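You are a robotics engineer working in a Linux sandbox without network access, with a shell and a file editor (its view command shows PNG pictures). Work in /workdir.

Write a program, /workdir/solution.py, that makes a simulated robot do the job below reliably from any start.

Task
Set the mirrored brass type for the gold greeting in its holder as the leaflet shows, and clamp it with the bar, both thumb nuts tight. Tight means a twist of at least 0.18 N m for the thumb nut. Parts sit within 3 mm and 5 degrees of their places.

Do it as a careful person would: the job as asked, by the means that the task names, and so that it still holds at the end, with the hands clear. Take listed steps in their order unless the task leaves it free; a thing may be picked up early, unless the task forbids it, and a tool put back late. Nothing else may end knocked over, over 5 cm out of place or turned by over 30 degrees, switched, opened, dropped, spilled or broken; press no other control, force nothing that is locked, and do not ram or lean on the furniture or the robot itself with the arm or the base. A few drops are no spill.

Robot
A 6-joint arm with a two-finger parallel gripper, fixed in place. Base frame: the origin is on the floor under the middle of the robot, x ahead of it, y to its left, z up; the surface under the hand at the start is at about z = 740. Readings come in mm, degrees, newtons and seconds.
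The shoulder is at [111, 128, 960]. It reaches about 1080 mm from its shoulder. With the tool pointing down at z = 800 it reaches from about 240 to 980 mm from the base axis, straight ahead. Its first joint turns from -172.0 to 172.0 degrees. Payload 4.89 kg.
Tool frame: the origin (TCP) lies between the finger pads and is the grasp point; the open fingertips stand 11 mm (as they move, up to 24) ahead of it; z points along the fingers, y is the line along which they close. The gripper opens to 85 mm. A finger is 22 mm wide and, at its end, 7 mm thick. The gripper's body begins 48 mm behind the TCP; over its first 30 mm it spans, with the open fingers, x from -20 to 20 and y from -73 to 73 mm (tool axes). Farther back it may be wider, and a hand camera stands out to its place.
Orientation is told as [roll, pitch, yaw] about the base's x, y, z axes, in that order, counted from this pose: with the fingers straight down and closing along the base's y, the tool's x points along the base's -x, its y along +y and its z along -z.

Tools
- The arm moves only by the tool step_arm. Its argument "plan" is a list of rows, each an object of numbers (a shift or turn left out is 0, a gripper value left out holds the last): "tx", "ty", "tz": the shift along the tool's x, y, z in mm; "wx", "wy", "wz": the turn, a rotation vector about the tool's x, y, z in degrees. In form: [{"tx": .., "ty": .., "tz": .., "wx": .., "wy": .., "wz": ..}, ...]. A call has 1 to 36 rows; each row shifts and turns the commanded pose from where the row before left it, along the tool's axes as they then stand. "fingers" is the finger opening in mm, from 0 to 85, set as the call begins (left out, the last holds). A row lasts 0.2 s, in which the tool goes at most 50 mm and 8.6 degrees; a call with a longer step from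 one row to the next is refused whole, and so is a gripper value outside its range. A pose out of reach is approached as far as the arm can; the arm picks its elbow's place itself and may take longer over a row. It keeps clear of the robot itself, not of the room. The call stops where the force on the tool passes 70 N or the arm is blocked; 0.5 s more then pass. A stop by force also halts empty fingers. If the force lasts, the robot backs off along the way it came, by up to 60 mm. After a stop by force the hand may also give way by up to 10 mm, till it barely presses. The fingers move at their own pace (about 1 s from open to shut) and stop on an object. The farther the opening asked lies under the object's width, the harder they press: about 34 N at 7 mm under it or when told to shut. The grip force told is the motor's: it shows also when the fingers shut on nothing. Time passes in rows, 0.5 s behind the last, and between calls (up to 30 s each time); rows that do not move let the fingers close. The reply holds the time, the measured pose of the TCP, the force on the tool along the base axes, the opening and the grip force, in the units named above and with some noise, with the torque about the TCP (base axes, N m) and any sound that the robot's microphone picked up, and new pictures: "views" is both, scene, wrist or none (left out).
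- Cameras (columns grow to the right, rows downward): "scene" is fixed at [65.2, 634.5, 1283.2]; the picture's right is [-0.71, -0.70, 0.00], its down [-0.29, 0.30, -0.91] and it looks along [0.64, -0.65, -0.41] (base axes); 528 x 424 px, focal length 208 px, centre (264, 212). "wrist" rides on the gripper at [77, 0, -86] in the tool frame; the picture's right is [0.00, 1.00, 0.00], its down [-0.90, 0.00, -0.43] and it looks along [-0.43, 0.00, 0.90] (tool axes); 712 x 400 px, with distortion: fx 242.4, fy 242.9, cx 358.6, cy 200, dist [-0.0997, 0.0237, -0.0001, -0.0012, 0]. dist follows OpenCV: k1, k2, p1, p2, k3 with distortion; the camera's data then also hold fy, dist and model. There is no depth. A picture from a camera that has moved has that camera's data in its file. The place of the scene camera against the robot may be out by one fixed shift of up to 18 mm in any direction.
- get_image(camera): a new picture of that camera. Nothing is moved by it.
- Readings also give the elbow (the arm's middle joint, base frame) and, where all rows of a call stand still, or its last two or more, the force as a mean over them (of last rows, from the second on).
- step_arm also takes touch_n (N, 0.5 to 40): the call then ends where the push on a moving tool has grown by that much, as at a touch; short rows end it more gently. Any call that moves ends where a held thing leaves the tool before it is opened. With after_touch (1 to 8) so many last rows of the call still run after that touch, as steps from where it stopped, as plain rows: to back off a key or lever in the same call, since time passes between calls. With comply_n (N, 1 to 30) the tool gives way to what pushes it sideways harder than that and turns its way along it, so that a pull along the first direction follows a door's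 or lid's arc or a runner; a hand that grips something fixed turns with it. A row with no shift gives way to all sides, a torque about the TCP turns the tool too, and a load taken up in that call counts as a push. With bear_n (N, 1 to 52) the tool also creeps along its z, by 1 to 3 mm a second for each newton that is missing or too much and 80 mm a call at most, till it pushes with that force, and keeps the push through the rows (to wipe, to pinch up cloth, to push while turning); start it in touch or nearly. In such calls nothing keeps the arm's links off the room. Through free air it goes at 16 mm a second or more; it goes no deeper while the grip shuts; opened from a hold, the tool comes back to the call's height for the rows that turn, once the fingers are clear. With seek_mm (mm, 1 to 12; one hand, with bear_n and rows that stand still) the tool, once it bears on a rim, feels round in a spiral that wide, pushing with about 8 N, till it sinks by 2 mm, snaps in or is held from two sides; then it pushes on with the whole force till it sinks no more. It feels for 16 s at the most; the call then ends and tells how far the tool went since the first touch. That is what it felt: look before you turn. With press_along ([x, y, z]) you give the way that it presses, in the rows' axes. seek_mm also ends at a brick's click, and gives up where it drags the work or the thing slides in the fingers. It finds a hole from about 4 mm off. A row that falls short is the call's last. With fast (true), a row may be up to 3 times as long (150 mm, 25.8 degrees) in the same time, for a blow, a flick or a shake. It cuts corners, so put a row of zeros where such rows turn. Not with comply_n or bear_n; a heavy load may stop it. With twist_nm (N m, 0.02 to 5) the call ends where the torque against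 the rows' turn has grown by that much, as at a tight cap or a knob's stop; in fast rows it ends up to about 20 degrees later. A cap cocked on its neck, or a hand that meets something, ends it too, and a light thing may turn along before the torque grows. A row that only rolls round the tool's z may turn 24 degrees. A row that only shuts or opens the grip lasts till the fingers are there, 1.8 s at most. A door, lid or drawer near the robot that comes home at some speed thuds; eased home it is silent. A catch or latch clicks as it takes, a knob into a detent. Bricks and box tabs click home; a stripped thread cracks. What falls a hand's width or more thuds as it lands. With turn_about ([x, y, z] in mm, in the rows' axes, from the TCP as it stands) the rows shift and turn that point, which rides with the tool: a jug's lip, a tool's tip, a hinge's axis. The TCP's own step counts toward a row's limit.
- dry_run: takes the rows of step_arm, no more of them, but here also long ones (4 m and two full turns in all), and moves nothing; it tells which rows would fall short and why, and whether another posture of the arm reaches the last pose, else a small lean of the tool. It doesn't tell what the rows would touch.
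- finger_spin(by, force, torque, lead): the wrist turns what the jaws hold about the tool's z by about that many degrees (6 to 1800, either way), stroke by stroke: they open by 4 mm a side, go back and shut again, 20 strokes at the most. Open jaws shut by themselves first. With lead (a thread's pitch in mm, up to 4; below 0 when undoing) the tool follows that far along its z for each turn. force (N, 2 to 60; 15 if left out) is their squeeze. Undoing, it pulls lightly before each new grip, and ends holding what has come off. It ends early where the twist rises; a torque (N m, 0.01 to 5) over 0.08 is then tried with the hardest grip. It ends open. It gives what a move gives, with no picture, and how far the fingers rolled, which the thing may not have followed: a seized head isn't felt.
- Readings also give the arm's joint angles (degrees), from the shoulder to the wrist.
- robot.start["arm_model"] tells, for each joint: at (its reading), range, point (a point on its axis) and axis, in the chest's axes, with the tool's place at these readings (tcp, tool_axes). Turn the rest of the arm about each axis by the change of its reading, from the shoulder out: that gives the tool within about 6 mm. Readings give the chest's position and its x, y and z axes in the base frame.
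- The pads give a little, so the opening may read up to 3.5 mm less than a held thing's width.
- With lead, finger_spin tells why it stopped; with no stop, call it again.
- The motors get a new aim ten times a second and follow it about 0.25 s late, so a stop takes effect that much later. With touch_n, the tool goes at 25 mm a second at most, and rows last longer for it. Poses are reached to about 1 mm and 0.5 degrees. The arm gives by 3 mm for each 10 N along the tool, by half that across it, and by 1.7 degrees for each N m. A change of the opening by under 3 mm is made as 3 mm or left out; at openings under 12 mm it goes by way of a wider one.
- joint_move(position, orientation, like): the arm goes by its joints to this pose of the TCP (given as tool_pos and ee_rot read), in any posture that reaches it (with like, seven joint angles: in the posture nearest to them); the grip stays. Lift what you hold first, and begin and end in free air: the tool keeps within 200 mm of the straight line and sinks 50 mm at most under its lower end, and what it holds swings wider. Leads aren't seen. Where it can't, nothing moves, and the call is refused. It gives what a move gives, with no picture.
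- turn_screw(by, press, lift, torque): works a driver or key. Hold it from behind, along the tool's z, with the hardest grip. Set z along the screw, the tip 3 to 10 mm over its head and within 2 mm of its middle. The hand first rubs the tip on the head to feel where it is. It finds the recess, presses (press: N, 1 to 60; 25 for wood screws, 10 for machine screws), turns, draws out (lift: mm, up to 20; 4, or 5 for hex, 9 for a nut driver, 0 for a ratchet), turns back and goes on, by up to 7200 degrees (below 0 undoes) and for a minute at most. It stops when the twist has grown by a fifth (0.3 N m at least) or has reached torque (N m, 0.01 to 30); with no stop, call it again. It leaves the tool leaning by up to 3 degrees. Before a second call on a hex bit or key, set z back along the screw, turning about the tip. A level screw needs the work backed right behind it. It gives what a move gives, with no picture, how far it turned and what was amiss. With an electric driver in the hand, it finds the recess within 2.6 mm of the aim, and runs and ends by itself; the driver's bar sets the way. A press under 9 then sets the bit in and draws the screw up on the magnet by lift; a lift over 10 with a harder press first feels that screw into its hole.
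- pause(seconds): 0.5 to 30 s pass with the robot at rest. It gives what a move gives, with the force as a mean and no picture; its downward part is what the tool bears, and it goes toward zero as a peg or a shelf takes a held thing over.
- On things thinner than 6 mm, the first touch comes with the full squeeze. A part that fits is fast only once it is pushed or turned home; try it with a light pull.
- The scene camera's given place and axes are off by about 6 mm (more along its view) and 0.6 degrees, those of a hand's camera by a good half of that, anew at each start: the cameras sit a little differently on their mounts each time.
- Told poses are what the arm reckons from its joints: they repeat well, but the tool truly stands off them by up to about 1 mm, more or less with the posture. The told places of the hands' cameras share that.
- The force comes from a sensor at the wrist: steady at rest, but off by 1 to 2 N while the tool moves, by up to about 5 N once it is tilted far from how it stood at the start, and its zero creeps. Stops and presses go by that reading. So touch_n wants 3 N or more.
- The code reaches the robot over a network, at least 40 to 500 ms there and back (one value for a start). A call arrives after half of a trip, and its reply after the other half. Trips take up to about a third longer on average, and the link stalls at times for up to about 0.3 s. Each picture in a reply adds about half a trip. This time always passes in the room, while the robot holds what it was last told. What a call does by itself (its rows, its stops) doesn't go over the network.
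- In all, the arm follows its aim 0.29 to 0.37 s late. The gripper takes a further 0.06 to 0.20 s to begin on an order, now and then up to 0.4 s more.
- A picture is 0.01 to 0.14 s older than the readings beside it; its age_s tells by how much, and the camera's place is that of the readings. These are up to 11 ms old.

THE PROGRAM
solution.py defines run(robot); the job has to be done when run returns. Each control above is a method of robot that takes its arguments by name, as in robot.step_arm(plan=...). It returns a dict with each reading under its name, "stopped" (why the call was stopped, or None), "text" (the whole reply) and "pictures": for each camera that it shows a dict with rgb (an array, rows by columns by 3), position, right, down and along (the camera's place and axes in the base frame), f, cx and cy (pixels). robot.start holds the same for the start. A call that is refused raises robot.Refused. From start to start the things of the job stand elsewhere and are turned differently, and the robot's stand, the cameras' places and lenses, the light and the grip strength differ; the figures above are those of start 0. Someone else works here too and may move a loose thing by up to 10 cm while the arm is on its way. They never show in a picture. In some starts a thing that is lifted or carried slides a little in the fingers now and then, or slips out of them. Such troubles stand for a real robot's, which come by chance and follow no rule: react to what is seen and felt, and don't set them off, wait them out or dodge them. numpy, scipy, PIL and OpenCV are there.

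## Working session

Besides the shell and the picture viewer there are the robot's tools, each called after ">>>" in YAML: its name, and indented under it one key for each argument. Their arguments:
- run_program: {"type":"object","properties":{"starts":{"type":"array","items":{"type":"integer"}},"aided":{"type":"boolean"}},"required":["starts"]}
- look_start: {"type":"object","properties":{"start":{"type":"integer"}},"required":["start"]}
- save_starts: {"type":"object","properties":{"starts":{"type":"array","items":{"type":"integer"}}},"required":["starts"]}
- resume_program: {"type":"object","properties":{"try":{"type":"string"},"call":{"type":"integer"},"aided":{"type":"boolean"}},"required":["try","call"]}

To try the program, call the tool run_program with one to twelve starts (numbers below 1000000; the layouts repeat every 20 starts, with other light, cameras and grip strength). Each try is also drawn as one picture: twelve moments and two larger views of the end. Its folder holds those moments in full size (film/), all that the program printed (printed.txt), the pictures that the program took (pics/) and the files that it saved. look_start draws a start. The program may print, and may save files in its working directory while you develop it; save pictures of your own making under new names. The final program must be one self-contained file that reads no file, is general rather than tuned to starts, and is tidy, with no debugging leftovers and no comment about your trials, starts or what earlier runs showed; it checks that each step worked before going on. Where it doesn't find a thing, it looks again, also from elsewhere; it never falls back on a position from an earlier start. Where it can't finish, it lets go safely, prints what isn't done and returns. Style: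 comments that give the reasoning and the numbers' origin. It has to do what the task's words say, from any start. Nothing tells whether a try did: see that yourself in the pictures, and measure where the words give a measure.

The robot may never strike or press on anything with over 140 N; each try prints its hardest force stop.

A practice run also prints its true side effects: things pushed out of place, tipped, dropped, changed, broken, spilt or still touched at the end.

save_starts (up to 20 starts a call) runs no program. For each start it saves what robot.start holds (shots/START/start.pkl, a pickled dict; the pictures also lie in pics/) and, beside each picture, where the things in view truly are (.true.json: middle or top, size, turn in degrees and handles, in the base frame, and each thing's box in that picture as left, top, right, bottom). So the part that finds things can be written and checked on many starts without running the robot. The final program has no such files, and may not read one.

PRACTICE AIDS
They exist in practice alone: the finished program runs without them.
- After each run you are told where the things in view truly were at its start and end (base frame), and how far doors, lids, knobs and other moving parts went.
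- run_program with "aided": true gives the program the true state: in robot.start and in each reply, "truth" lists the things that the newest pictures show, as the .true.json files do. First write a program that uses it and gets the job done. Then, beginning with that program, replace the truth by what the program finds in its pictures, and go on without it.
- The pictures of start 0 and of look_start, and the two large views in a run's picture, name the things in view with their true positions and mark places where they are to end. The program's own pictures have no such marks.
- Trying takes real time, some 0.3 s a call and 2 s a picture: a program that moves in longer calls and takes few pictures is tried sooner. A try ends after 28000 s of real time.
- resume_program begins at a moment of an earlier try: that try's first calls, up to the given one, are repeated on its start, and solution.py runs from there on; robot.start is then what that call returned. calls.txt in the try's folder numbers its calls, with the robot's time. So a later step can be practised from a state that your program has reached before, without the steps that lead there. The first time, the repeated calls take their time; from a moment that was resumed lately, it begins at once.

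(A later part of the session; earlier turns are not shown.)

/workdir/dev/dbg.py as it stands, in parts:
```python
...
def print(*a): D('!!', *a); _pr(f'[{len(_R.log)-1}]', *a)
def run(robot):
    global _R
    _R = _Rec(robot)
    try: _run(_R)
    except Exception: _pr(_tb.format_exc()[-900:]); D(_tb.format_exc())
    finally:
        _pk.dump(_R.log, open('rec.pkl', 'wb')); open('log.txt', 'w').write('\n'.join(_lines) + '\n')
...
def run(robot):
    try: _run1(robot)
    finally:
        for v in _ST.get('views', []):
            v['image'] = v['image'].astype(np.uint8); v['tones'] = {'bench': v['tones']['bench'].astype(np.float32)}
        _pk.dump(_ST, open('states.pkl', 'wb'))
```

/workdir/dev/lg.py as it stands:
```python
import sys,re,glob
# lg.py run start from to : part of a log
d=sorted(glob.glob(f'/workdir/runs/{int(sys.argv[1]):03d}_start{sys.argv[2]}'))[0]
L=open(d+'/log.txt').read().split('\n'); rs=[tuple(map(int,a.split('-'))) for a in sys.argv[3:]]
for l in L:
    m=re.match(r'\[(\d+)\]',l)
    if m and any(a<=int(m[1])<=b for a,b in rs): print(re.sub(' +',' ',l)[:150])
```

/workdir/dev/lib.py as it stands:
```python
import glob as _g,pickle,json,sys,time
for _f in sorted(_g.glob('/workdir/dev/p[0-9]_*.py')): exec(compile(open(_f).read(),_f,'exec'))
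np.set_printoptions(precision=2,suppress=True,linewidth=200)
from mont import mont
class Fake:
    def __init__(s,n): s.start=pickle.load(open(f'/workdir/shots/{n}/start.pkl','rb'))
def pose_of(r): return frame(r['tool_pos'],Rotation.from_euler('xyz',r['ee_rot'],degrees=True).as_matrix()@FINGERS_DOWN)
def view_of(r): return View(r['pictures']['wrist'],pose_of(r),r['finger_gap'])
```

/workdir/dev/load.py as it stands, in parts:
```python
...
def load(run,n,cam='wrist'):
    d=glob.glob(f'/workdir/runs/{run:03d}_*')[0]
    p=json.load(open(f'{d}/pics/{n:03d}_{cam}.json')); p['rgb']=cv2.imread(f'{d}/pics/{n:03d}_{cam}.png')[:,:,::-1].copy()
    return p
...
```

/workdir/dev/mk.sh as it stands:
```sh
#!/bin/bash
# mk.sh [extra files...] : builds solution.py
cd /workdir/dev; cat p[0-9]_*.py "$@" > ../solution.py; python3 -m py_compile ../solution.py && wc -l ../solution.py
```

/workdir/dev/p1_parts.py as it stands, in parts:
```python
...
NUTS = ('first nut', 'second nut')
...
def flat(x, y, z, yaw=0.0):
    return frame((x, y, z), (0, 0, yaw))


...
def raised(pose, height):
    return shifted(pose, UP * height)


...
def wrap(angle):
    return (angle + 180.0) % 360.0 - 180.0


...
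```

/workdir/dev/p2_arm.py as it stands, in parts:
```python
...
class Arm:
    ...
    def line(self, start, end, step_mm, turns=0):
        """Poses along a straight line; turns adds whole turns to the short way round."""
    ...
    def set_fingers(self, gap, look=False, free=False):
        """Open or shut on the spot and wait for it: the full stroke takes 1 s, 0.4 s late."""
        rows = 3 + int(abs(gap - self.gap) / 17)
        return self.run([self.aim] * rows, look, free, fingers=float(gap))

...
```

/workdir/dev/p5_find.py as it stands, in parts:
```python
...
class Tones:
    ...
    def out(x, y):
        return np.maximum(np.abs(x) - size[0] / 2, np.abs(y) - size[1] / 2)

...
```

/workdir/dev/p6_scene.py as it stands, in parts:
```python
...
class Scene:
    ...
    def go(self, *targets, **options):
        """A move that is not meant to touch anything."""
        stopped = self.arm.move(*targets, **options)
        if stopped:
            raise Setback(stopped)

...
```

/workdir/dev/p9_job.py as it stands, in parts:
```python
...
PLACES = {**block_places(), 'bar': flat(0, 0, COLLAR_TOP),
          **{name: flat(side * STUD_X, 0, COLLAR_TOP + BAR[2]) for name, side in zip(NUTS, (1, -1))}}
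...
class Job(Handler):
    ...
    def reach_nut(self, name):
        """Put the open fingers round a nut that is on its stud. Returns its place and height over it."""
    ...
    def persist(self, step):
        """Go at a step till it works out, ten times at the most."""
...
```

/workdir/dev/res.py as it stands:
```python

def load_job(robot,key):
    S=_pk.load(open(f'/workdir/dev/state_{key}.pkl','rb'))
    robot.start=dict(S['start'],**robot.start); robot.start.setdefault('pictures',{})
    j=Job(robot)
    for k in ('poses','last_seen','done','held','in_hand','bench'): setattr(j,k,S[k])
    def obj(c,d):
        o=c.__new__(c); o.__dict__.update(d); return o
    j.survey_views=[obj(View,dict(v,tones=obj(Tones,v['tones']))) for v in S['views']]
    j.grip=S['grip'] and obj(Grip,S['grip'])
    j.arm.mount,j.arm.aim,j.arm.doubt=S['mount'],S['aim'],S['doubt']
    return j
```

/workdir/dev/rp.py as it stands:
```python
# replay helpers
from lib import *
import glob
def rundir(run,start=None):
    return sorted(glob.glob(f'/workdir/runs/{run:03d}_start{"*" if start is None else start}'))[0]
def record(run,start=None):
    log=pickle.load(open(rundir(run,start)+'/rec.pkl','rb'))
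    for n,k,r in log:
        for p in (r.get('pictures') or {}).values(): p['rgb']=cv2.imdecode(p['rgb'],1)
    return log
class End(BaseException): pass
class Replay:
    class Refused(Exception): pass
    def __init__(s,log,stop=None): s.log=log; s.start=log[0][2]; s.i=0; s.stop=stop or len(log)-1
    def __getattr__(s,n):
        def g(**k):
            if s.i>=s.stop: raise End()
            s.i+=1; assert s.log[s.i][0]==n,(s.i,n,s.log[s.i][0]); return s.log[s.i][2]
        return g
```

```bash
cd /workdir/dev; python3 lg.py 30 3 0-125 | grep -v "fit sits\|follow_holder" | cut -c1-130; python3 - <<'E'
from rp import *
log=record(30,3)
for i,(n,k,r) in enumerate(log):
    if n=='finger_spin' and i<181: print(i,k['by'],r['t']-log[i-1][2]['t'],r['tool_pos'][2],r['moment'],r['fingers rolled'],r['stopped'],[ (a,b) for a,b in r.items() if a not in log[1][2] and a!='fingers rolled'])
print(log[165][2]['text'][-500:])
E
```

```text
[0] search bar t 1413.50
[1] examine bar [575. 327. 764.] t 1415.50
[4] find_pose [577.1 327.2 739. ] tilt 5.58 yaw 52.55 share 0.61 vote 0.9894414
[4] fit examine ['bar'] [-0.1 0.2 0. -0. 0. -0. ] 0.62
[4] review t 1428.00
[6] search V t 1442.50
[10] examine V [260.7 550. 756. ] t 1453.50
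[13] find_pose [263.5 549.6 740.8] tilt 0.14 yaw -120.08 share 0.83 vote 0.34964523
[13] fit examine ['V'] [-0.1 0. 0. 0. 0. 0. ] 0.83
[13] spot [742.9 -60.2 740. ]
[13] grip [ 0. 0. 30.1] lean 0.00 39 False at [655.9 243.9 752. ]
[14] fit confirm E [-1. 1.4 0. 0. 0. -0.8] 0.44
[19] put_down t 1479.40
[19] spot [742.9 -60.2 740. ]
[22] feel True [ -80.6 -301.1 -11.6] yaw -121.32 F [ 0.5 -0.4 0.2] M [ 0.2 0.8 -0.2] gap 22.80
[24] search E t 1490.80
[25] examine E [736.2 -60.2 756. ] t 1493.30
[28] find_pose [735.8 -60.5 740.7] tilt 0.44 yaw -90.03 share 0.84 vote 0.71499836
[28] fit examine ['E'] [ 0. 0.1 0. -0. -0. 0.1] 0.83
[28] set_block V 0 t 1504.80
[28] grip [ 0. 0. 37.8] lean 0.00 44.00 True at [263.6 549.6 740. ]
[29] fit confirm V [-0.1 0.1 0. 0. 0. 0.1] 0.83
[35] fit hover V [-0.4 -0.1 -0.5 -0.1 -0.2 0.2] 0.85
[37] feel False [-2.5 -0.4 11.3] yaw -0.15 F [ 0.7 -0.4 0.2] M [ 0.4 1. -0.3] gap 28.10
[38] feel True [-2.3 0.1 -0.6] yaw -0.15 F [ 1.2 -0.1 0.4] M [ 0.5 1.6 -0.3] gap 28.10
[40] feel True [-0.3 -0.1 2.6] yaw -0.05 F [ 0.3 0.7 -0.2] M [-0.5 1.6 -0.1] gap 28.10
[41] feel False [-0.3 0.2 -0.3] yaw -0.05 F [0.1 0.2 2.6] M [-0.2 1. -0.1] gap 28.10
[43] set_block E 0 t 1544.00
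[43] grip [-2. 0. 37.8] lean 0.00 44.00 True at [736. -60.6 740. ]
[44] fit confirm E [-0.3 -0.1 0. 0. -0. 0. ] 0.90
[49] STOP step_arm stopped in row 5: the held thing left the tool; the commanded pose is now the measured one 
[49] !! Setback: stopped in row 5: the held thing left the tool; the commanded pose is now the measured one
[49] recover t 1560.90
[51] search E t 1563.20
[52] examine E [736.4 -60.6 756. ] t 1566.70
[55] find_pose [735.5 -60.8 740.2] tilt 0.21 yaw -89.73 share 0.85 vote 0.7177914
[55] fit examine ['E'] [ 0. 0.1 0. -0. 0. 0. ] 0.85
[55] review t 1578.20
[57] set_block E 1 t 1592.70
[57] grip [-2. 0. 37.8] lean 0.00 44.00 True at [735.6 -60.8 740. ]
[58] fit confirm E [-0.4 -0.1 0. 0. -0. 0.3] 0.88
[64] fit hover E [-0.5 0. 0.3 -0. 0.4 0.3] 0.82
[66] feel False [-1.6 0.4 10.7] yaw -0.06 F [ 1.3 -0.2 0.2] M [-0.1 2. -0.3] gap 28.10
[67] feel True [-1.2 0.3 0.7] yaw -0.05 F [ 0.4 -0.3 1.7] M [ 0.9 1.1 -0.1] gap 28.10
[69] feel True [-0.2 0.1 3.3] yaw -0.15 F [0.1 0.7 0.6] M [-0.2 1.3 -0.2] gap 28.10
[70] feel False [-0.2 0.2 0.9] yaw -0.16 F [ 0.3 -0.2 2.8] M [ 0.6 1.3 -0.3] gap 28.10
[72] set_block heart 0 t 1627.90
[72] grip [ 0. 0. 37.8] lean 0.00 44.00 True at [674.4 99.7 740. ]
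[73] fit confirm heart [ 1.2 -0. 0. 0. 0. 0.2] 0.80
[79] fit hover heart [-0.4 -0.1 0.4 -0. 0.5 0.5] 0.82
[81] feel False [-2.2 -0.1 11.5] yaw 0.27 F [ 1.4 -0.2 0.1] M [ 0.1 2.1 -0.3] gap 28.10
[82] feel True [-0.2 -0.2 11.4] yaw 0.27 F [-0.1 -0. -0.7] M [-0.2 1.8 -0.4] gap 28.10
[83] feel True [-0.4 0.2 0.7] yaw 0.27 F [ 0.7 0.5 -0.2] M [-0.2 1.6 -0.5] gap 28.10
[85] review t 1659.10
[87] fit_bar bar t 1668.50
[87] spot [673.1 99.8 740. ]
[87] slide_out bar t 1668.50
[92] !! Setback: there was no room to grip the bar
[92] recover t 1705.60
[94] search bar t 1708.50
[95] examine bar [607.7 357.4 764. ] t 1710.50
[98] find_pose [613.1 362.4 739.1] tilt 3.01 yaw -128.78 share 0.71 vote 0.98730314
[98] fit examine ['bar'] [-0. -0.1 0. 0. -0. -0.1] 0.70
[98] review t 1723.00
[100] fit_bar bar t 1737.70
[100] grip [20. 0. 29.4] lean 0.00 20.00 True at [613.3 362.3 740. ]
[101] fit confirm bar [-0. -0.4 0. -0. 0. 0. ] 0.39
[107] fit hover bar [ 0.4 0.2 -0. 0. 0.4 0.2] 1.00
[109] feel True [ 0.2 -0.4 19.5] yaw -179.60 F [ 0.9 -0.3 0.1] M [-0.3 1.4 -0.7] gap 14.80
[113] run_nut_down first nut t 1769.10
[113] grip [ 0. 0. 26.5] lean 5.28 42.00 True at [971.9 76.7 748.4]
[114] fit confirm first nut [-0.4 0.2 0.8 -0.2 -0.2 0. ] 0.93
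[120] fit hover first nut [-0.2 -0.4 -1. 0.6 2.7 0. ] 0.76
[122] feel True [-0.2 -0.3 9.2] yaw 20.04 F [ 1. -0.4 2.2] M [-0.2 1.3 -0.3] gap 25.60
[123] STOP step_arm stopped in row 6: it sank and bears again, or is held from two sides; the commanded pose is now the measured o
[123] seek True [0.5 0.1 3.2] yaw 20.64 F [1.1 0.6 2. ] M [ 0.2 1.1 -0.1] gap 25.20
[124] STOP finger_spin None 360.00
124 360.0 29.59999999999991 799.9 [-0.05, 0.14, -0.03] 360.0 None [('mean force', [1.13, 0.38, 1.54]), ('strokes', 4)]
126 900.0 65.20000000000005 800.0 [-0.09, 0.13, -0.02] 900.0 None [('mean force', [0.84, 0.32, 1.16]), ('strokes', 7)]
128 792.0000000000001 53.40000000000009 798.2 [-0.07, 0.16, -0.02] 792.0 None [('mean force', [1.02, 0.16, 1.0]), ('strokes', 6)]
155 360.0 29.5 802.7 [-0.08, 0.09, -0.04] 360.0 None [('mean force', [0.84, 0.34, 0.69]), ('strokes', 4)]
157 900.0 64.80000000000018 798.0 [-0.05, 0.1, -0.05] 900.0 None [('mean force', [0.83, 0.22, 0.95]), ('strokes', 7)]
159 792.0000000000001 53.40000000000009 798.5 [-0.01, 0.06, -0.04] 792.0 None [('mean force', [0.62, 0.09, 1.03]), ('strokes', 6)]
165 720.0 67.5 797.1 [-0.04, 0.06, -0.05] 690.0 it turns too hard, or the strokes slip, at about 0.23 N m [('mean force', [0.51, 0.05, 0.95]), ('strokes', 7)]
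172 720.0 60.30000000000018 797.0 [-0.05, 0.13, -0.05] 720.0 None [('mean force', [0.94, 0.26, 1.16]), ('strokes', 6)]
179 720.0 59.600000000000364 796.9 [-0.1, 0.06, -0.07] 720.0 None [('mean force', [0.39, 0.52, 1.25]), ('strokes', 6)]
t: 2255.7
tool_pos: [572.9, 216.4, 797.1]
ee_rot: [-0.3, -0.5, 12.8]
force: [0.4, 0.0, 0.9]
mean force: [0.51, 0.05, 0.95]
moment: [-0.04, 0.06, -0.05]
finger_gap: 38.9
gripper_force: 0.2
joint angles: [9.1, 26.4, 0.0, 114.1, 141.1, 90.3, -3.7]
elbow: [244.9, 37.2, 1340.8]
chest position: [-0.1, 0.0, 959.9]
chest axes: [[1.0, 0.0, 0.0], [0.0, 1.0, 0.0], [0.0, 0.0, 1.0]]
fingers rolled: 690.0
strokes: 7
stopped: it turns too hard, or the strokes slip, at about 0.23 N m
```

```bash
cd /workdir/dev; cat > ex16.py <<'E'
def _run(robot):
    j=load_job(robot,'23_3_220'); arm=j.arm
    while len(j.done)<13: j.persist(j.next_step)
    def nut(name):
        c=(j.poses['holder']@PLACES[name])[:2,3]
        T=[t for t in arm.reply['truth'] if 'nut' in str(t.get('name',t.get('label',t)))]
        T=[t for t in T if np.linalg.norm(np.array(t['middle'][:2])-c)<10]
        return T and T[0]
    first=True
    for name in NUTS[::-1]*2:
        place,h=j.reach_nut(name); base=arm.aim.copy()
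        if first: arm.run([base],look=True); print(nut(name)); first=False
        for stroke in range(10):
            arm.run(arm.line(arm.aim,base@flat(0,0,0,-45),40)+[base@flat(0,0,0,-45)],look=True); m0=arm.reply['moment'][2]; t0=nut(name)
            arm.set_fingers(0); out=[]
            for k in range(3):
                a=arm.aim; st=arm.run([a@flat(0,0,0,5*i) for i in range(1,7)],free=False,twist_nm=0.27); out.append(round(m0-arm.reply['moment'][2],2))
                if st: out.append(st[11:50]); break
            arm.run([arm.aim]*4,free=False); out.append(round(m0-arm.reply['moment'][2],2))
            arm.set_fingers(38,look=True); t1=nut(name)
            turned=t0 and t1 and round(wrap(t0['turn']-t1['turn']))
            print(name[0],stroke,out,turned)
            if turned is not None and turned!=[] and turned<8: break
        j.go(raised(base,55),step_mm=15)
E
python3 -c "
import json;print(json.dumps(json.load(open('/workdir/shots/0/'+[f for f in __import__('os').listdir('/workdir/shots/0') if 'true' in f][0]) if any('true' in f for f in __import__('os').listdir('/workdir/shots/0')) else open(__import__('glob').glob('/workdir/shots/0/pics/*true*')[0])))[:500])"; ./mk.sh dbg.py res.py ex16.py
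```

```text
{"time_s": 0.0, "things": [{"name": "type holder", "centre": [686.0, 180.0, 760.0], "size": [250.0, 104.0, 40.0], "yaw": 17.0, "tilt": 0, "foot_top_z": [740.0, 780.0], "box": [438, 137, 502, 256]}, {"name": "brass star block", "centre": [510.0, 228.0, 756.0], "size": [25.0, 40.0, 32.0], "yaw": -132.0, "tilt": 0, "foot_top_z": [740.0, 772.0], "box": [503, 101, 538, 129]}, {"name": "letter w block", "centre": [441.0, 377.0, 763.0], "size": [36.0, 40.0, 32.0], "yaw": -45.0, "tilt": 0, "foot_top_z":
2043 ../solution.py
```

```bash
cd /workdir/dev; sed -i "s/t\['middle'\]/t['centre']/; s/t0\['turn'\]-t1\['turn'\]/t0['yaw']-t1['yaw']/; s/T=\[t for t in arm.reply\['truth'\] if/T=arm.reply['truth']; T=T.get('things',[]) if isinstance(T,dict) else T; T=[t for t in T if/" ex16.py; ./mk.sh dbg.py res.py ex16.py
```

```text
2043 ../solution.py
```

>>> resume_program:
  try: "023_start3"
  call: 220
  aided: true

```text
start 3: the program ran to its end; ended at 1218 s after 135 calls; force stops 0; side effects: none; picture: runs/031_start3/film.png
truly, at the start (base frame, mm): type holder middle [663.0, 270.0, 760.0], turned -149.0 degrees; brass star block middle [528.0, 351.0, 763.0], turned -39.0 degrees; letter w block middle [435.0, 427.0, 763.0], turned -39.0 degrees; letter i block middle [632.0, 479.0, 763.0], turned -39.0 degrees; letter t block middle [580.0, 415.0, 763.0], turned -39.0 degrees; letter h block middle [586.0, 517.0, 763.0], turned -39.0 degrees; letter l block middle [487.0, 491.0, 763.0], turned -39.0 degrees; letter o block middle [534.0, 453.0, 763.0], turned -39.0 degrees; letter v block middle [389.0, 465.0, 763.0], turned -39.0 degrees; letter e block middle [539.0, 554.0, 763.0], turned -39.0 degrees; brass heart block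 middle [482.0, 389.0, 763.0], turned -39.0 degrees; clamp bar middle [881.0, 133.0, 764.0], turned 46.0 degrees; thumb nut middle [1008.0, 132.0, 755.0], turned -34.0 degrees; thumb nut middle [971.0, 77.0, 755.0], turned 146.0 degrees
truly, at the end (base frame, mm): type holder middle [663.0, 270.0, 760.0], turned -149.0 degrees; brass star block middle [697.0, 317.0, 768.0], turned 31.0 degrees; letter w block middle [671.0, 301.0, 768.0], turned 31.0 degrees; letter i block middle [649.0, 288.0, 768.0], turned 31.0 degrees; letter t block middle [632.0, 277.0, 768.0], turned 31.0 degrees; letter h block middle [608.0, 263.0, 768.0], turned 31.0 degrees; letter l block middle [722.0, 279.0, 768.0], turned 31.0 degrees; letter o block middle [700.0, 267.0, 768.0], turned 31.0 degrees; letter v block middle [676.0, 252.0, 768.0], turned 31.0 degrees; letter e block middle [655.0, 239.0, 768.0], turned 31.0 degrees; brass heart block middle [631.0, 225.0, 768.0], turned 31.0 degrees; clamp bar middle [664.0, 270.0, 765.0], turned 31.0 degrees; thumb nut middle [573.0, 216.0, 776.0], turned 43.0 degrees; thumb nut middle [753.0, 324.0, 776.0], turned -176.0 degrees; leaflet middle [905.0, 466.0, 873.0], turned -45.0 degrees; clamp board middle [903.0, 113.0, 749.0], turned -44.0 degrees
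[66] {'name': 'thumb nut', 'centre': [573.0, 216.0, 776.0], 'size': [26.0, 26.0, 12.0], 'yaw': -106.0, 'tilt': 0, 'foot_top_z': [770.0, 782.0]}
[73] s 0 [-0.03, -0.02, -0.04, -0.02] 90
[80] s 1 [-0.04, -0.08, -0.15, -0.05] 90
[87] s 2 [-0.19, -0.23, -0.22, -0.12] 30
[94] s 3 [-0.18, -0.19, -0.16, -0.08] 1
[105] f 0 [-0.11, -0.18, -0.21, -0.08] 79
[112] f 1 [-0.21, -0.2, -0.22, -0.1] 2
[123] s 0 [-0.17, -0.16, -0.13, -0.09] 0
[134] f 0 [-0.22, -0.2, -0.21, -0.1] 1
```

```bash
cd /workdir/dev && ls && cat mk.sh && wc -l p*.py && cat dbg.py
```

```text
GL.pkl
bak
base.py
cal7.pkl
cl.py
cont.py
dbg.py
dbgdraw.py
dims.py
dims2.py
ed.py
ex1.py
ex10.py
ex11.py
ex12.py
ex13.py
ex14.py
ex15.py
ex16.py
ex2.py
ex3.py
ex4.py
ex5.py
ex6.py
ex7.py
ex8.py
ex9.py
gly.py
gly2.py
gly3.py
holder7.pkl
key.txt
lg.py
lib.py
load.py
mk.sh
mont.py
p1_parts.py
p2_arm.py
p3_view.py
p4_fit.py
p5_find.py
p6_scene.py
p7_scout.py
p8_hands.py
p9_job.py
pic.py
r.py
res.py
rp.py
st.py
st2.py
state_23_1_107.pkl
state_23_3_220.pkl
state_23_3_234.pkl
state_23_5_176.pkl
state_23_9_177.pkl
state_28_3_228.pkl
sv.py
t1.py
t2.py
t3.py
t4.py
t5.py
t6.py
v1.py
v10.py
v11.py
v12.py
v2.py
v3.py
v4.py
v5.py
v6.py
v7.py
v8.py
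v9.py
x6.npy
#!/bin/bash
# mk.sh [extra files...] : builds solution.py
cd /workdir/dev; cat p[0-9]_*.py "$@" > ../solution.py; python3 -m py_compile ../solution.py && wc -l ../solution.py
  155 p1_parts.py
  202 p2_arm.py
   65 p3_view.py
  231 p4_fit.py
  268 p5_find.py
  111 p6_scene.py
  314 p7_scout.py
  262 p8_hands.py
  311 p9_job.py
    7 pic.py
 1926 total


# ---- DEV ONLY ----
import pickle as _pk, time as _tm, sys as _sy, traceback as _tb
np.set_printoptions(precision=1, suppress=True, linewidth=200)
class _Rec:
    def __init__(s, robot):
        s.r = robot; s.start = robot.start; s.Refused = robot.Refused; s.log = [('start', {}, s._lite(robot.start))]
    def _lite(s, r):
        r = dict(r)
        if r.get('pictures'):
            r['pictures'] = {k: dict(p, rgb=cv2.imencode('.png', np.asarray(p['rgb']))[1]) for k, p in r['pictures'].items()}
        return r
    def __getattr__(s, n):
        f = getattr(s.r, n)
        def g(**k):
            r = f(**k); s.log.append((n, k, s._lite(r)))
            if r.get('stopped') and 'as much as was asked' not in r['stopped'] or n == 'finger_spin': D('   STOP', n, r['stopped'], r.get('fingers rolled', ''))
            if r.get('sound') or r.get('sounds'): D('   SOUND', r.get('sound') or r.get('sounds'))
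            return r
        return g
_run = _run0 = run
_lines = []
def D(*a):
    _lines.append(f'[{len(_R.log)-1 if "_R" in globals() else 0}] ' + ' '.join(f'{x:.2f}' if isinstance(x, float) else str(x) for x in a))
def _p6(p): return np.r_[p[:3, 3], spin_vector(p[:3, :3])]
_fit, _bf = fit, best_fit
def fit(shape, pose, views, slack, *a, **k):
    r = _fit(shape, pose, views, slack, *a, **k); who = _sy._getframe(1).f_code.co_name
    if who == '<genexpr>': who = _sy._getframe(2).f_code.co_name
    if who not in ('find_glyphs', 'find_pose', '<listcomp>', 'best_fit'):
        D('   fit', who, [n for n in SHAPES if SHAPES[n] is shape], _p6(between(pose, r[0])), r[1])
    return r
def best_fit(shape, poses, *a, **k):
    r = _bf(shape, poses, *a, **k); f = _sy._getframe(1); who = f.f_code.co_name
    if who not in ('find_pose', '<listcomp>') and not (who == 'sits' and f.f_back.f_code.co_name == 'review' and r[1] > 0.8 and np.linalg.norm(between(poses[0], r[0])[:3, 3]) < 1.6) and not (who == 'follow_holder' and r[1] > 0.7 and apart(poses[0], r[0]) < 1) and not (who == 'hover' and 'sunk' in f.f_locals and r[1] < f.f_locals['share'] + 0.08 and 'believed' in f.f_locals and poses[0] is not f.f_locals['believed']):
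        D('   fit', who, f.f_locals.get('name', ''), _p6(between(f.f_locals['believed'] if who == 'hover' else poses[0], r[0])), r[1])
    return r
_fp = find_pose
def find_pose(*a):
    r = _fp(*a); D('   find_pose', r[0][:3, 3], 'tilt', tilt_of(r[0]), 'yaw', yaw_of(r[0]), 'share', r[1], 'vote', r[2]); return r
def _wrap(cls, n):
    f = getattr(cls, n)
    def g(s, *a, **k):
        if n not in ('choose_grip', 'free_spot'): D(n, *[x for x in a if isinstance(x, (str, int)) or np.shape(x) == (3,) and isinstance(x, np.ndarray)], 't', float(s.arm.reply['t']))
        r = f(s, *a, **k)
        if n == 'choose_grip': D('  grip', _p6(r[0].pose)[:3], 'lean', lean_of(s.poses[a[0]] @ r[0].pose), r[1], r[2], 'at', s.poses[a[0]][:3, 3])
        if n == 'free_spot': D('  spot', r)
        return r
    setattr(cls, n, g)
for _n in ('set_block', 'fit_bar', 'run_nut_down', 'tighten_nut', 'search', 'examine', 'put_down', 'recover', 'review', 'slide_out', 'choose_grip', 'free_spot'): _wrap(Job, _n)
_ji = Job.__init__
def _init(s, r):
    global _J; _J = s; _ji(s, r)
Job.__init__ = _init
_ar = Arm.run
def _arun(s, poses, look=False, free=True, **o):
    r = _ar(s, poses, look, free, **o)
    if ('touch_n' in o or 'bear_n' in o) and _J.held:
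        p = _J.on_holder(); n = _J.held
        D('   seek' if 'bear_n' in o else '   feel', bool(r), p[:3, 3] - PLACES[n][:3, 3], 'yaw', yaw_of(p), 'F', s.force @ _J.poses['holder'][:3, :3], 'M', np.round(np.array(s.reply['moment']) @ _J.poses['holder'][:3, :3] * 10, 1), 'gap', float(s.gap))
    return r
Arm.run = _arun
_pr = print
def print(*a): D('!!', *a); _pr(f'[{len(_R.log)-1}]', *a)
def run(robot):
    global _R
    _R = _Rec(robot)
    try: _run(_R)
    except Exception: _pr(_tb.format_exc()[-900:]); D(_tb.format_exc())
    finally:
        _pk.dump(_R.log, open('rec.pkl', 'wb')); open('log.txt', 'w').write('\n'.join(_lines) + '\n')
_ST = {}
_ns = Job.next_step
def _next(s, attempt):
    def vw(v): d = dict(v.__dict__); d['tones'] = dict(d['tones'].__dict__); return d
    if not _ST: _ST['views'] = [vw(v) for v in s.survey_views]; _ST['start'] = {k: v for k, v in s.arm.robot.start.items() if k != 'pictures'}
    _ST[len(_R.log) - 1] = copy.deepcopy(dict(poses=s.poses, last_seen=s.last_seen, done=s.done, held=s.held, in_hand=s.in_hand, bench=s.bench, tight=s.tight,
        mount=s.arm.mount, aim=s.arm.aim, doubt=s.arm.doubt, grip=s.grip and dict(s.grip.__dict__)))
    return _ns(s, attempt)
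Job.next_step = _next
_run1 = run
def run(robot):
    try: _run1(robot)
    finally:
        for v in _ST.get('views', []):
            v['image'] = v['image'].astype(np.uint8); v['tones'] = {'bench': v['tones']['bench'].astype(np.float32)}
        _pk.dump(_ST, open('states.pkl', 'wb'))
```

```bash
cd /workdir/dev && cat p1_parts.py p2_arm.py p3_view.py
```

```text
"""Set the mirrored brass type for WITH LOVE in its holder and clamp it.

The leaflet's steps: star and W, then I, T, H in the upper row; L and O, then V, E, heart
in the lower row, each row filled from the right; the bar over the studs; two thumb nuts.

Everything is found with the wrist camera: roughly by colour and outline, then exactly by
fitting the edges of a model. Lengths are in mm and angles in degrees; a pose is a 4 x 4
matrix in the base frame. A part's own origin is the middle of its underside.
"""
import collections
import copy
import functools
import itertools

import cv2
import numpy as np
from scipy.optimize import least_squares
from scipy.spatial.transform import Rotation

# ---------------------------------------------------------------------------------------
# The parts. Sizes were measured in close pictures with a calibrated camera.
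# ---------------------------------------------------------------------------------------
BENCH = 740.0                       # height of the bench top, from the robot's description

WIDTH = {'star': 25, 'heart': 30, 'W': 36, 'V': 27, 'T': 26, 'O': 29, 'L': 21, 'K': 32,
         'I': 15, 'H': 28, 'E': 23, 'A': 31}            # in the order of the tray's pockets
FOOT, HEAD = 40.0, 28.0             # a block's length at its foot and at its head
SHOULDER, NECK, FACE = 8.0, 30.0, 32.0                  # tops of foot, head and raised glyph
ROWS = ((1, ('star', 'W', 'I', 'T', 'H')), (-1, ('L', 'O', 'V', 'E', 'heart')))
TWO_WAY = ('I', 'H', 'O')           # blocks that look the same after half a turn
ALIKE = {'star': 5, **dict.fromkeys(TWO_WAY, 2)}        # in how many turns a glyph looks the same

TRAY, TRAY_TOP, POCKET_FLOOR = 250.0, 12.0, 7.0
POCKET = {name: (90.0 - 60 * (i % 4), 82.0 * (i // 4 - 1)) for i, name in enumerate(WIDTH)}

PLATE = (250.0, 104.0, 12.0)        # the holder's plate; the holder is the same end for end
CHANNEL_END, CHANNEL_SIDE, ROW_Y = 65.5, 43.0, 22.5     # inner faces of its walls; a row's middle
END_WALL_TOP, SIDE_WALL_TOP, DIVIDER_TOP = 19.0, 21.0, 17.0
STUD_X, STUD_TOP, COLLAR_TOP = 105.0, 40.0, 20.0

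REST_BOARD = (150.0, 250.0, 9.0)    # the board on which bar and nuts are laid out
REST_TOP = 19.0                     # the height of the bar's two rests on it
BAR = (232.0, 15.0, 10.0)
NUTS = ('first nut', 'second nut')
NUT_RADIUS, NUT_HEIGHT = 13.0, 12.0
PITCH = 1.0                         # the studs are 6 mm thick: M6
LEAFLET, LEAFLET_LEAN = (420.0, 320.0), 31.0            # it stands leaning back


class GiveUp(Exception):
    """The job cannot be carried on; the text says why."""


class Setback(Exception):
    """A step did not work out, but it may at another go."""


# ---------------------------------------------------------------------------------------
# Poses
# ---------------------------------------------------------------------------------------
UP = np.array([0.0, 0.0, 1.0])


def spin(vector):
    """Rotation matrix of a rotation vector in degrees."""
    return cv2.Rodrigues(np.radians(np.asarray(vector, float)))[0]


def spin_vector(matrix):
    return Rotation.from_matrix(matrix).as_rotvec(degrees=True)


def frame(position=(0, 0, 0), turn=(0, 0, 0)):
    """Pose from a position and a rotation matrix or vector."""
    pose = np.eye(4)
    pose[:3, :3] = turn if np.ndim(turn) == 2 else spin(turn)
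    pose[:3, 3] = position
    return pose


def flat(x, y, z, yaw=0.0):
    return frame((x, y, z), (0, 0, yaw))


def shifted(pose, shift):
    """The pose moved along the base axes."""
    return frame(pose[:3, 3] + shift, pose[:3, :3])


def raised(pose, height):
    return shifted(pose, UP * height)


def carry(pose, points):
    return np.asarray(points, float) @ pose[:3, :3].T + pose[:3, 3]


def local(pose, points):
    return (np.asarray(points, float) - pose[:3, 3]) @ pose[:3, :3]


def between(a, b):
    """Pose b in the axes of pose a."""
    return np.linalg.inv(a) @ b


def apart(a, b):
    """Level distance between two poses."""
    return float(np.linalg.norm(a[:2, 3] - b[:2, 3]))


def yaw_of(pose):
    return float(np.degrees(np.arctan2(pose[1, 0], pose[0, 0])))


def tilt_of(pose):
    return float(np.degrees(np.arccos(np.clip(pose[2, 2], -1, 1))))


def wrap(angle):
    return (angle + 180.0) % 360.0 - 180.0


def nearest_turn(pose, other, ways):
    """The pose turned about its z, by a whole share of a turn, to lie most like the other."""
    step = 360 / ways
    return pose @ flat(0, 0, 0, step * round(yaw_of(between(pose, other)) / step))


def unit(vector):
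    return vector / (np.linalg.norm(vector, axis=-1, keepdims=True) + 1e-12)


def swing(start, end):
    """The shortest rotation vector that turns one unit vector into another."""
    axis = np.cross(start, end)
    return unit(axis) * np.degrees(np.arctan2(np.linalg.norm(axis), start @ end))


def box(x, y, z):
    """A box as its (low, high) corners; a single number is a size centred on the origin."""
    return np.array([sorted(s) if np.ndim(s) else (-s / 2, s / 2) for s in (x, y, z)], float).T


def corner_points(corners):
    return np.where(np.arange(8)[:, None] & (1, 2, 4), corners[1], corners[0])


def box_distance(points, pose, corners):
    """Distance of points from a box, below zero inside it."""
    p = local(pose, points)
    out = np.maximum(corners[0] - p, p - corners[1])
    return np.linalg.norm(np.maximum(out, 0), axis=-1) + np.minimum(out.max(axis=-1), 0)


# ---------------------------------------------------------------------------------------
# The arm
# ---------------------------------------------------------------------------------------
FINGERS_DOWN = np.diag([-1.0, 1.0, -1.0])               # tool axes at roll = pitch = yaw = 0
CAMERA_AT = np.array([77.0, 0.0, -86.0])                # in the tool frame
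CAMERA_BOX = box((40, 105), 90, (-130, -76))


def tip_ahead(gap):
    """How far the fingertips stand ahead of the TCP: 11 mm open, 24.3 mm nearly shut.

    In between they ride on the arc of a 57 mm link."""
    return 24.4 - 57.0 * (1 - np.sqrt(1 - ((gap / 2 - 6.0) / 57.0) ** 2))


def hand_boxes(gap):
    """The room that the hand takes up, as boxes in the tool frame."""
    tip, boxes = tip_ahead(gap), []
    for s in (1, -1):
        boxes.append(box(22, (s * gap / 2, s * (gap / 2 + 7.5)), (tip - 38, tip)))
        boxes.append(box(15, (s * gap / 2, s * (gap / 2 + 12.5)), (tip - 38, tip - 6)))
        boxes.append(box(38, (s * max(gap / 2 - 12, min(gap / 2, 14)), s * (gap / 2 + 26)), (-48, tip - 38)))
    return boxes + [box(40, max(gap + 61, 120), (-78, -48)), box(80, 110, (-200, -78))]


def skin(corners, spacing):
    """Points all over the surface of a box."""
    ticks = [np.linspace(a, b, int(np.ceil((b - a) / spacing)) + 1) for a, b in corners.T]
    points = np.stack(np.meshgrid(*ticks), -1).reshape(-1, 3)
    return points[box_distance(points, np.eye(4), corners) > -1e-6]


@functools.cache
def hand_points(gap):
    """Points on hand and camera, and how far each must keep off things beyond the usual:
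    the farther from the fingertips, the less exactly the shape is known."""
    points = np.vstack([skin(b, 3.8 if b[1, 2] > 0 else 14) for b in hand_boxes(gap) + [CAMERA_BOX]])
    return points, np.clip((-points[:, 2] - 15) / 10, 0, 6)


def tool_pose(position, yaw, lean=(0, 0, 0)):
    """Fingers down, turned by yaw, then leant by a level rotation vector."""
    return frame(position, spin(lean) @ spin((0, 0, yaw)) @ FINGERS_DOWN)


def yaw_and_lean(tool):
    lean = swing(UP, -tool[:3, 2])
    return yaw_of(spin(-lean) @ tool[:3, :3] @ FINGERS_DOWN), lean


class Arm:
    """Moves to absolute poses by relative rows, and knows what the joints can reach."""

    STEP_MM, STEP_DEG, MAX_ROWS = 45.0, 8.0, 36         # a little inside step_arm's limits

    def __init__(self, robot):
        self.robot = robot
        self.model = robot.start['arm_model']
        self.chest = frame(robot.start['chest position'], np.array(robot.start['chest axes']).T)
        self.mount = np.zeros(6)    # how the wrist camera truly sits against its told place
        self.read(robot.start)
        self.forget_aim()

    def read(self, reply):
        self.reply = reply
        turn = Rotation.from_euler('xyz', reply['ee_rot'], degrees=True).as_matrix()
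        self.pose = frame(reply['tool_pos'], turn @ FINGERS_DOWN)
        self.gap = reply['finger_gap']
        self.force = np.array(reply['force'], float)
        self.joints = np.array(reply['joint angles'], float)

    # Rows add to the commanded pose, which is not told, and the tool lands about 0.3 mm and
    # 0.2 degrees off it. A small Kalman filter over the landings keeps track of that pose.
    def forget_aim(self):
        self.aim = self.pose.copy()
        self.doubt = np.diag([1.0, 1.0, 1.0, 0.1, 0.1, 0.1])

    def update_aim(self, before, landed_freely):
        spread = np.eye(6)
        spread[:3, 3:] = np.radians(np.cross(np.eye(3), self.aim[:3, 3] - before[:3, 3])).T
        self.doubt = spread @ self.doubt @ spread.T + np.diag([3e-3] * 3 + [1e-5] * 3)
        if landed_freely:
            miss = np.r_[self.pose[:3, 3] - self.aim[:3, 3],
                         spin_vector(self.pose[:3, :3] @ self.aim[:3, :3].T)]
            if np.linalg.norm(miss[:3]) > 6 or np.linalg.norm(miss[3:]) > 2:
                return self.forget_aim()
            scatter = np.diag([0.1, 0.1, 0.2, 0.04, 0.04, 0.06])
            gain = self.doubt @ np.linalg.inv(self.doubt + scatter)
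            step = gain @ miss
            self.aim = frame(self.aim[:3, 3] + step[:3], spin(step[3:]) @ self.aim[:3, :3])
            self.doubt = (np.eye(6) - gain) @ self.doubt

    def forward(self, joints):
        """Tool pose at these joint angles, its change per degree of each, and the joints' places."""
        total, axes, points = self.chest, [], []
        for angle, at, point, axis in zip(joints, self.model['at'], self.model['point'],
                                          self.model['axis']):
            axes.append(total[:3, :3] @ axis)
            points.append(carry(total, point))
            turn = spin(np.multiply(axis, angle - at))
            total = total @ frame(point - turn @ point, turn)
        tool = total @ frame(self.model['tcp'], np.array(self.model['tool_axes']).T)
        slope = np.vstack([np.radians(np.cross(axes, tool[:3, 3] - points)).T, np.transpose(axes)])
        return tool, slope, np.array(points)

    def solve(self, tool, start=None):
        """Joint angles for a tool pose in the present posture, or None if out of reach."""
        joints = np.array(self.joints if start is None else start)
        now = self.forward(joints)[0]
        swivel = wrap(np.degrees(np.arctan2(tool[1, 3], tool[0, 3] - 60)
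                                 - np.arctan2(now[1, 3], now[0, 3] - 60)))
        joints[0] += swivel
        joints[3] = max(joints[3], 40)          # start from a bent elbow, off the singularity
        joints[6] += wrap(swivel - yaw_and_lean(tool)[0] + yaw_and_lean(now)[0])
        weight = np.array([1, 1, 1, 5, 5, 5.0])
        for _ in range(15):
            now, slope, _ = self.forward(joints)
            miss = weight * np.r_[tool[:3, 3] - now[:3, 3], spin_vector(tool[:3, :3] @ now[:3, :3].T)]
            if np.linalg.norm(miss) < 0.5:
                break
            slope = weight[:, None] * slope
            step = slope.T @ np.linalg.solve(slope @ slope.T + 0.02 * np.eye(6), miss)
            joints += step * min(1.0, 25 / np.abs(step).max())
        else:
            return None
        joints[6] = wrap(joints[6])
        # The model is good to 6 mm, which near full stretch is some 15 degrees of the elbow.
        margin = np.array([3, 3, 0, 18, 3, 3, 5.0])
        low, high = np.transpose(self.model['range'])
        if np.any(joints < low + margin - 1e-6) or np.any(joints > high - margin + 1e-6):
            return None
        return joints

    def line(self, start, end, step_mm, turns=0):
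        """Poses along a straight line; turns adds whole turns to the short way round."""
        (yaw0, lean0), (yaw1, lean1) = yaw_and_lean(start), yaw_and_lean(end)
        turn = wrap(yaw1 - yaw0) + 360 * turns
        shift = end[:3, 3] - start[:3, 3]
        count = int(np.ceil(max(np.linalg.norm(shift) / step_mm, 0.01,
                                (abs(turn) + np.linalg.norm(lean1 - lean0)) / self.STEP_DEG)))
        return [tool_pose(start[:3, 3] + shift * s, yaw0 + turn * s, lean0 + (lean1 - lean0) * s)
                for s in np.arange(1, count + 1) / count]

    def run(self, poses, look=False, free=True, **options):
        """Go through the poses, one row each. Returns why the arm stopped, or None."""
        for first in range(0, len(poses), self.MAX_ROWS):
            part, before, rows = poses[first:first + self.MAX_ROWS], self.aim, []
            for a, b in zip([before] + part, part):
                step = between(a, b)
                values = np.round(np.r_[step[:3, 3], spin_vector(step[:3, :3])], 5)
                rows.append(dict(zip(('tx', 'ty', 'tz', 'wx', 'wy', 'wz'), map(float, values))))
            last = first + self.MAX_ROWS >= len(poses)
            self.read(self.robot.step_arm(plan=rows, views='wrist' if look and last else 'none',
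                                          **options))
            stopped = self.reply['stopped']
            if stopped and 'touch_n' in options and 'as much as was asked' in stopped:
                # The command then lies on the rows' line, as far along as the tool got.
                nearest = min(part, key=lambda p: np.linalg.norm(p[:3, 3] - self.pose[:3, 3]))
                way = unit(part[-1][:3, 3] - before[:3, 3])
                self.aim = shifted(nearest, way * (way @ (self.pose[:3, 3] - nearest[:3, 3])))
                self.doubt[:3, :3] += 0.5 * np.outer(way, way)
            elif stopped:
                self.forget_aim()
            else:
                self.aim = part[-1]
                self.update_aim(before, free and last)
            if stopped:
                return stopped
        return None

    def move(self, *targets, step_mm=STEP_MM, look=False, **options):
        """Straight lines through the targets, turning the way that the last joint allows."""
        poses, here, joints = [], self.aim, self.joints
        for target in targets:
            there = self.solve(target, joints)
            turns = 0
            if there is not None:
                needed = (there[0] - joints[0]) - (there[6] - joints[6])
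                turns = round((needed - wrap(yaw_and_lean(target)[0] - yaw_and_lean(here)[0])) / 360)
                joints = there
            # A still row keeps the lagging arm from cutting the corner or blurring the picture.
            poses += self.line(here, target, step_mm, turns) + [target]
            here = target
        return self.run(poses, look, **options)

    def feel(self, target, newtons, step_mm=2.0, **options):
        """Creep to the target; True if something was touched on the way."""
        return self.run(self.line(self.aim, target, step_mm), free=False, touch_n=newtons,
                        **options) is not None

    def set_fingers(self, gap, look=False, free=False):
        """Open or shut on the spot and wait for it: the full stroke takes 1 s, 0.4 s late."""
        rows = 3 + int(abs(gap - self.gap) / 17)
        return self.run([self.aim] * rows, look, free, fingers=float(gap))

    def view(self):
        """The wrist picture of the last reply, or a new one."""
        if 'wrist' not in (self.reply.get('pictures') or {}):
            self.run([self.aim], look=True, free=False)
        return View(self.reply['pictures']['wrist'], self.pose, self.gap).mounted(self.mount)


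# ---------------------------------------------------------------------------------------
# Pictures and edge fitting
# ---------------------------------------------------------------------------------------
class View:
    """A picture with its camera, and with the hand that hides a part of it."""

    def __init__(self, picture, tool=None, gap=85.0):
        self.image = cv2.GaussianBlur(np.asarray(picture['rgb'], np.float32), (0, 0), 0.6)
        left, _, right = np.linalg.svd([picture['right'], picture['down'], picture['along']])
        self.told = self.camera = frame(picture['position'], (left @ right).T)
        self.focal = np.array([picture['f'], picture.get('fy', picture['f'])], float)
        self.centre = np.array([picture['cx'], picture['cy']], float)
        self.lens = np.array(picture.get('dist', np.zeros(5)), float)
        self.tool = tool
        self.hand = [] if tool is None else [(tool, b + [[-1], [1]]) for b in hand_boxes(gap)]

    def mounted(self, mount):
        view = copy.copy(self)
        view.camera = self.told @ frame(mount[:3], mount[3:])
        return view

    @property
    def eye(self):
        return self.camera[:3, 3]

    def project(self, points):
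        p = local(self.camera, points)
        depth = np.maximum(p[..., 2], 1.0)
        x, y = np.clip(p[..., 0] / depth, -4, 4), np.clip(p[..., 1] / depth, -4, 4)
        k1, k2, p1, p2, k3 = self.lens
        r = x * x + y * y
        gain = 1 + r * (k1 + r * (k2 + r * k3))
        return np.stack([x * gain + 2 * p1 * x * y + p2 * (r + 2 * x * x),
                         y * gain + 2 * p2 * x * y + p1 * (r + 2 * y * y)], -1) * self.focal + self.centre

    def on_level(self, pixels, z):
        """Where the rays of these pixels meet the height z."""
        pixels = np.asarray(pixels, float)
        matrix = np.array([[self.focal[0], 0, self.centre[0]], [0, self.focal[1], self.centre[1]], [0, 0, 1]])
        ideal = cv2.undistortPointsIter(pixels.reshape(-1, 1, 2), matrix, self.lens, None, None,
                                        (cv2.TERM_CRITERIA_COUNT, 20, 0)).reshape(-1, 2)
        rays = np.c_[ideal, np.ones(len(ideal))] @ self.camera[:3, :3].T
        points = self.eye + rays * ((z - self.eye[2]) / np.minimum(rays[:, 2:], -0.05))
        return points.reshape(pixels.shape[:-1] + (3,))

    def sees(self, points, solids=(), border=3):
        """Which points are in the picture and not behind the hand or a (pose, box) solid."""
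        pixels = self.project(points)
        size = np.array(self.image.shape[1::-1])
        seen = np.all((pixels >= border) & (pixels < size - 1 - border), axis=-1)
        seen &= local(self.camera, points)[..., 2] > 20
        for pose, corners in [*self.hand, *solids]:
            p = local(pose, points)
            way = local(pose, self.eye) - p + 1e-9
            near, far = (corners[0] + 0.5 - p) / way, (corners[1] - 0.5 - p) / way
            enter, leave = np.minimum(near, far).max(axis=-1), np.maximum(near, far).min(axis=-1)
            seen &= ~((leave > enter) & (leave > 0) & (enter < 1))
        return seen

    def sample(self, pixels, image=None):
        pixels = pixels.astype(np.float32)
        return cv2.remap(self.image if image is None else image, pixels[..., 0], pixels[..., 1],
                         cv2.INTER_LINEAR)
```

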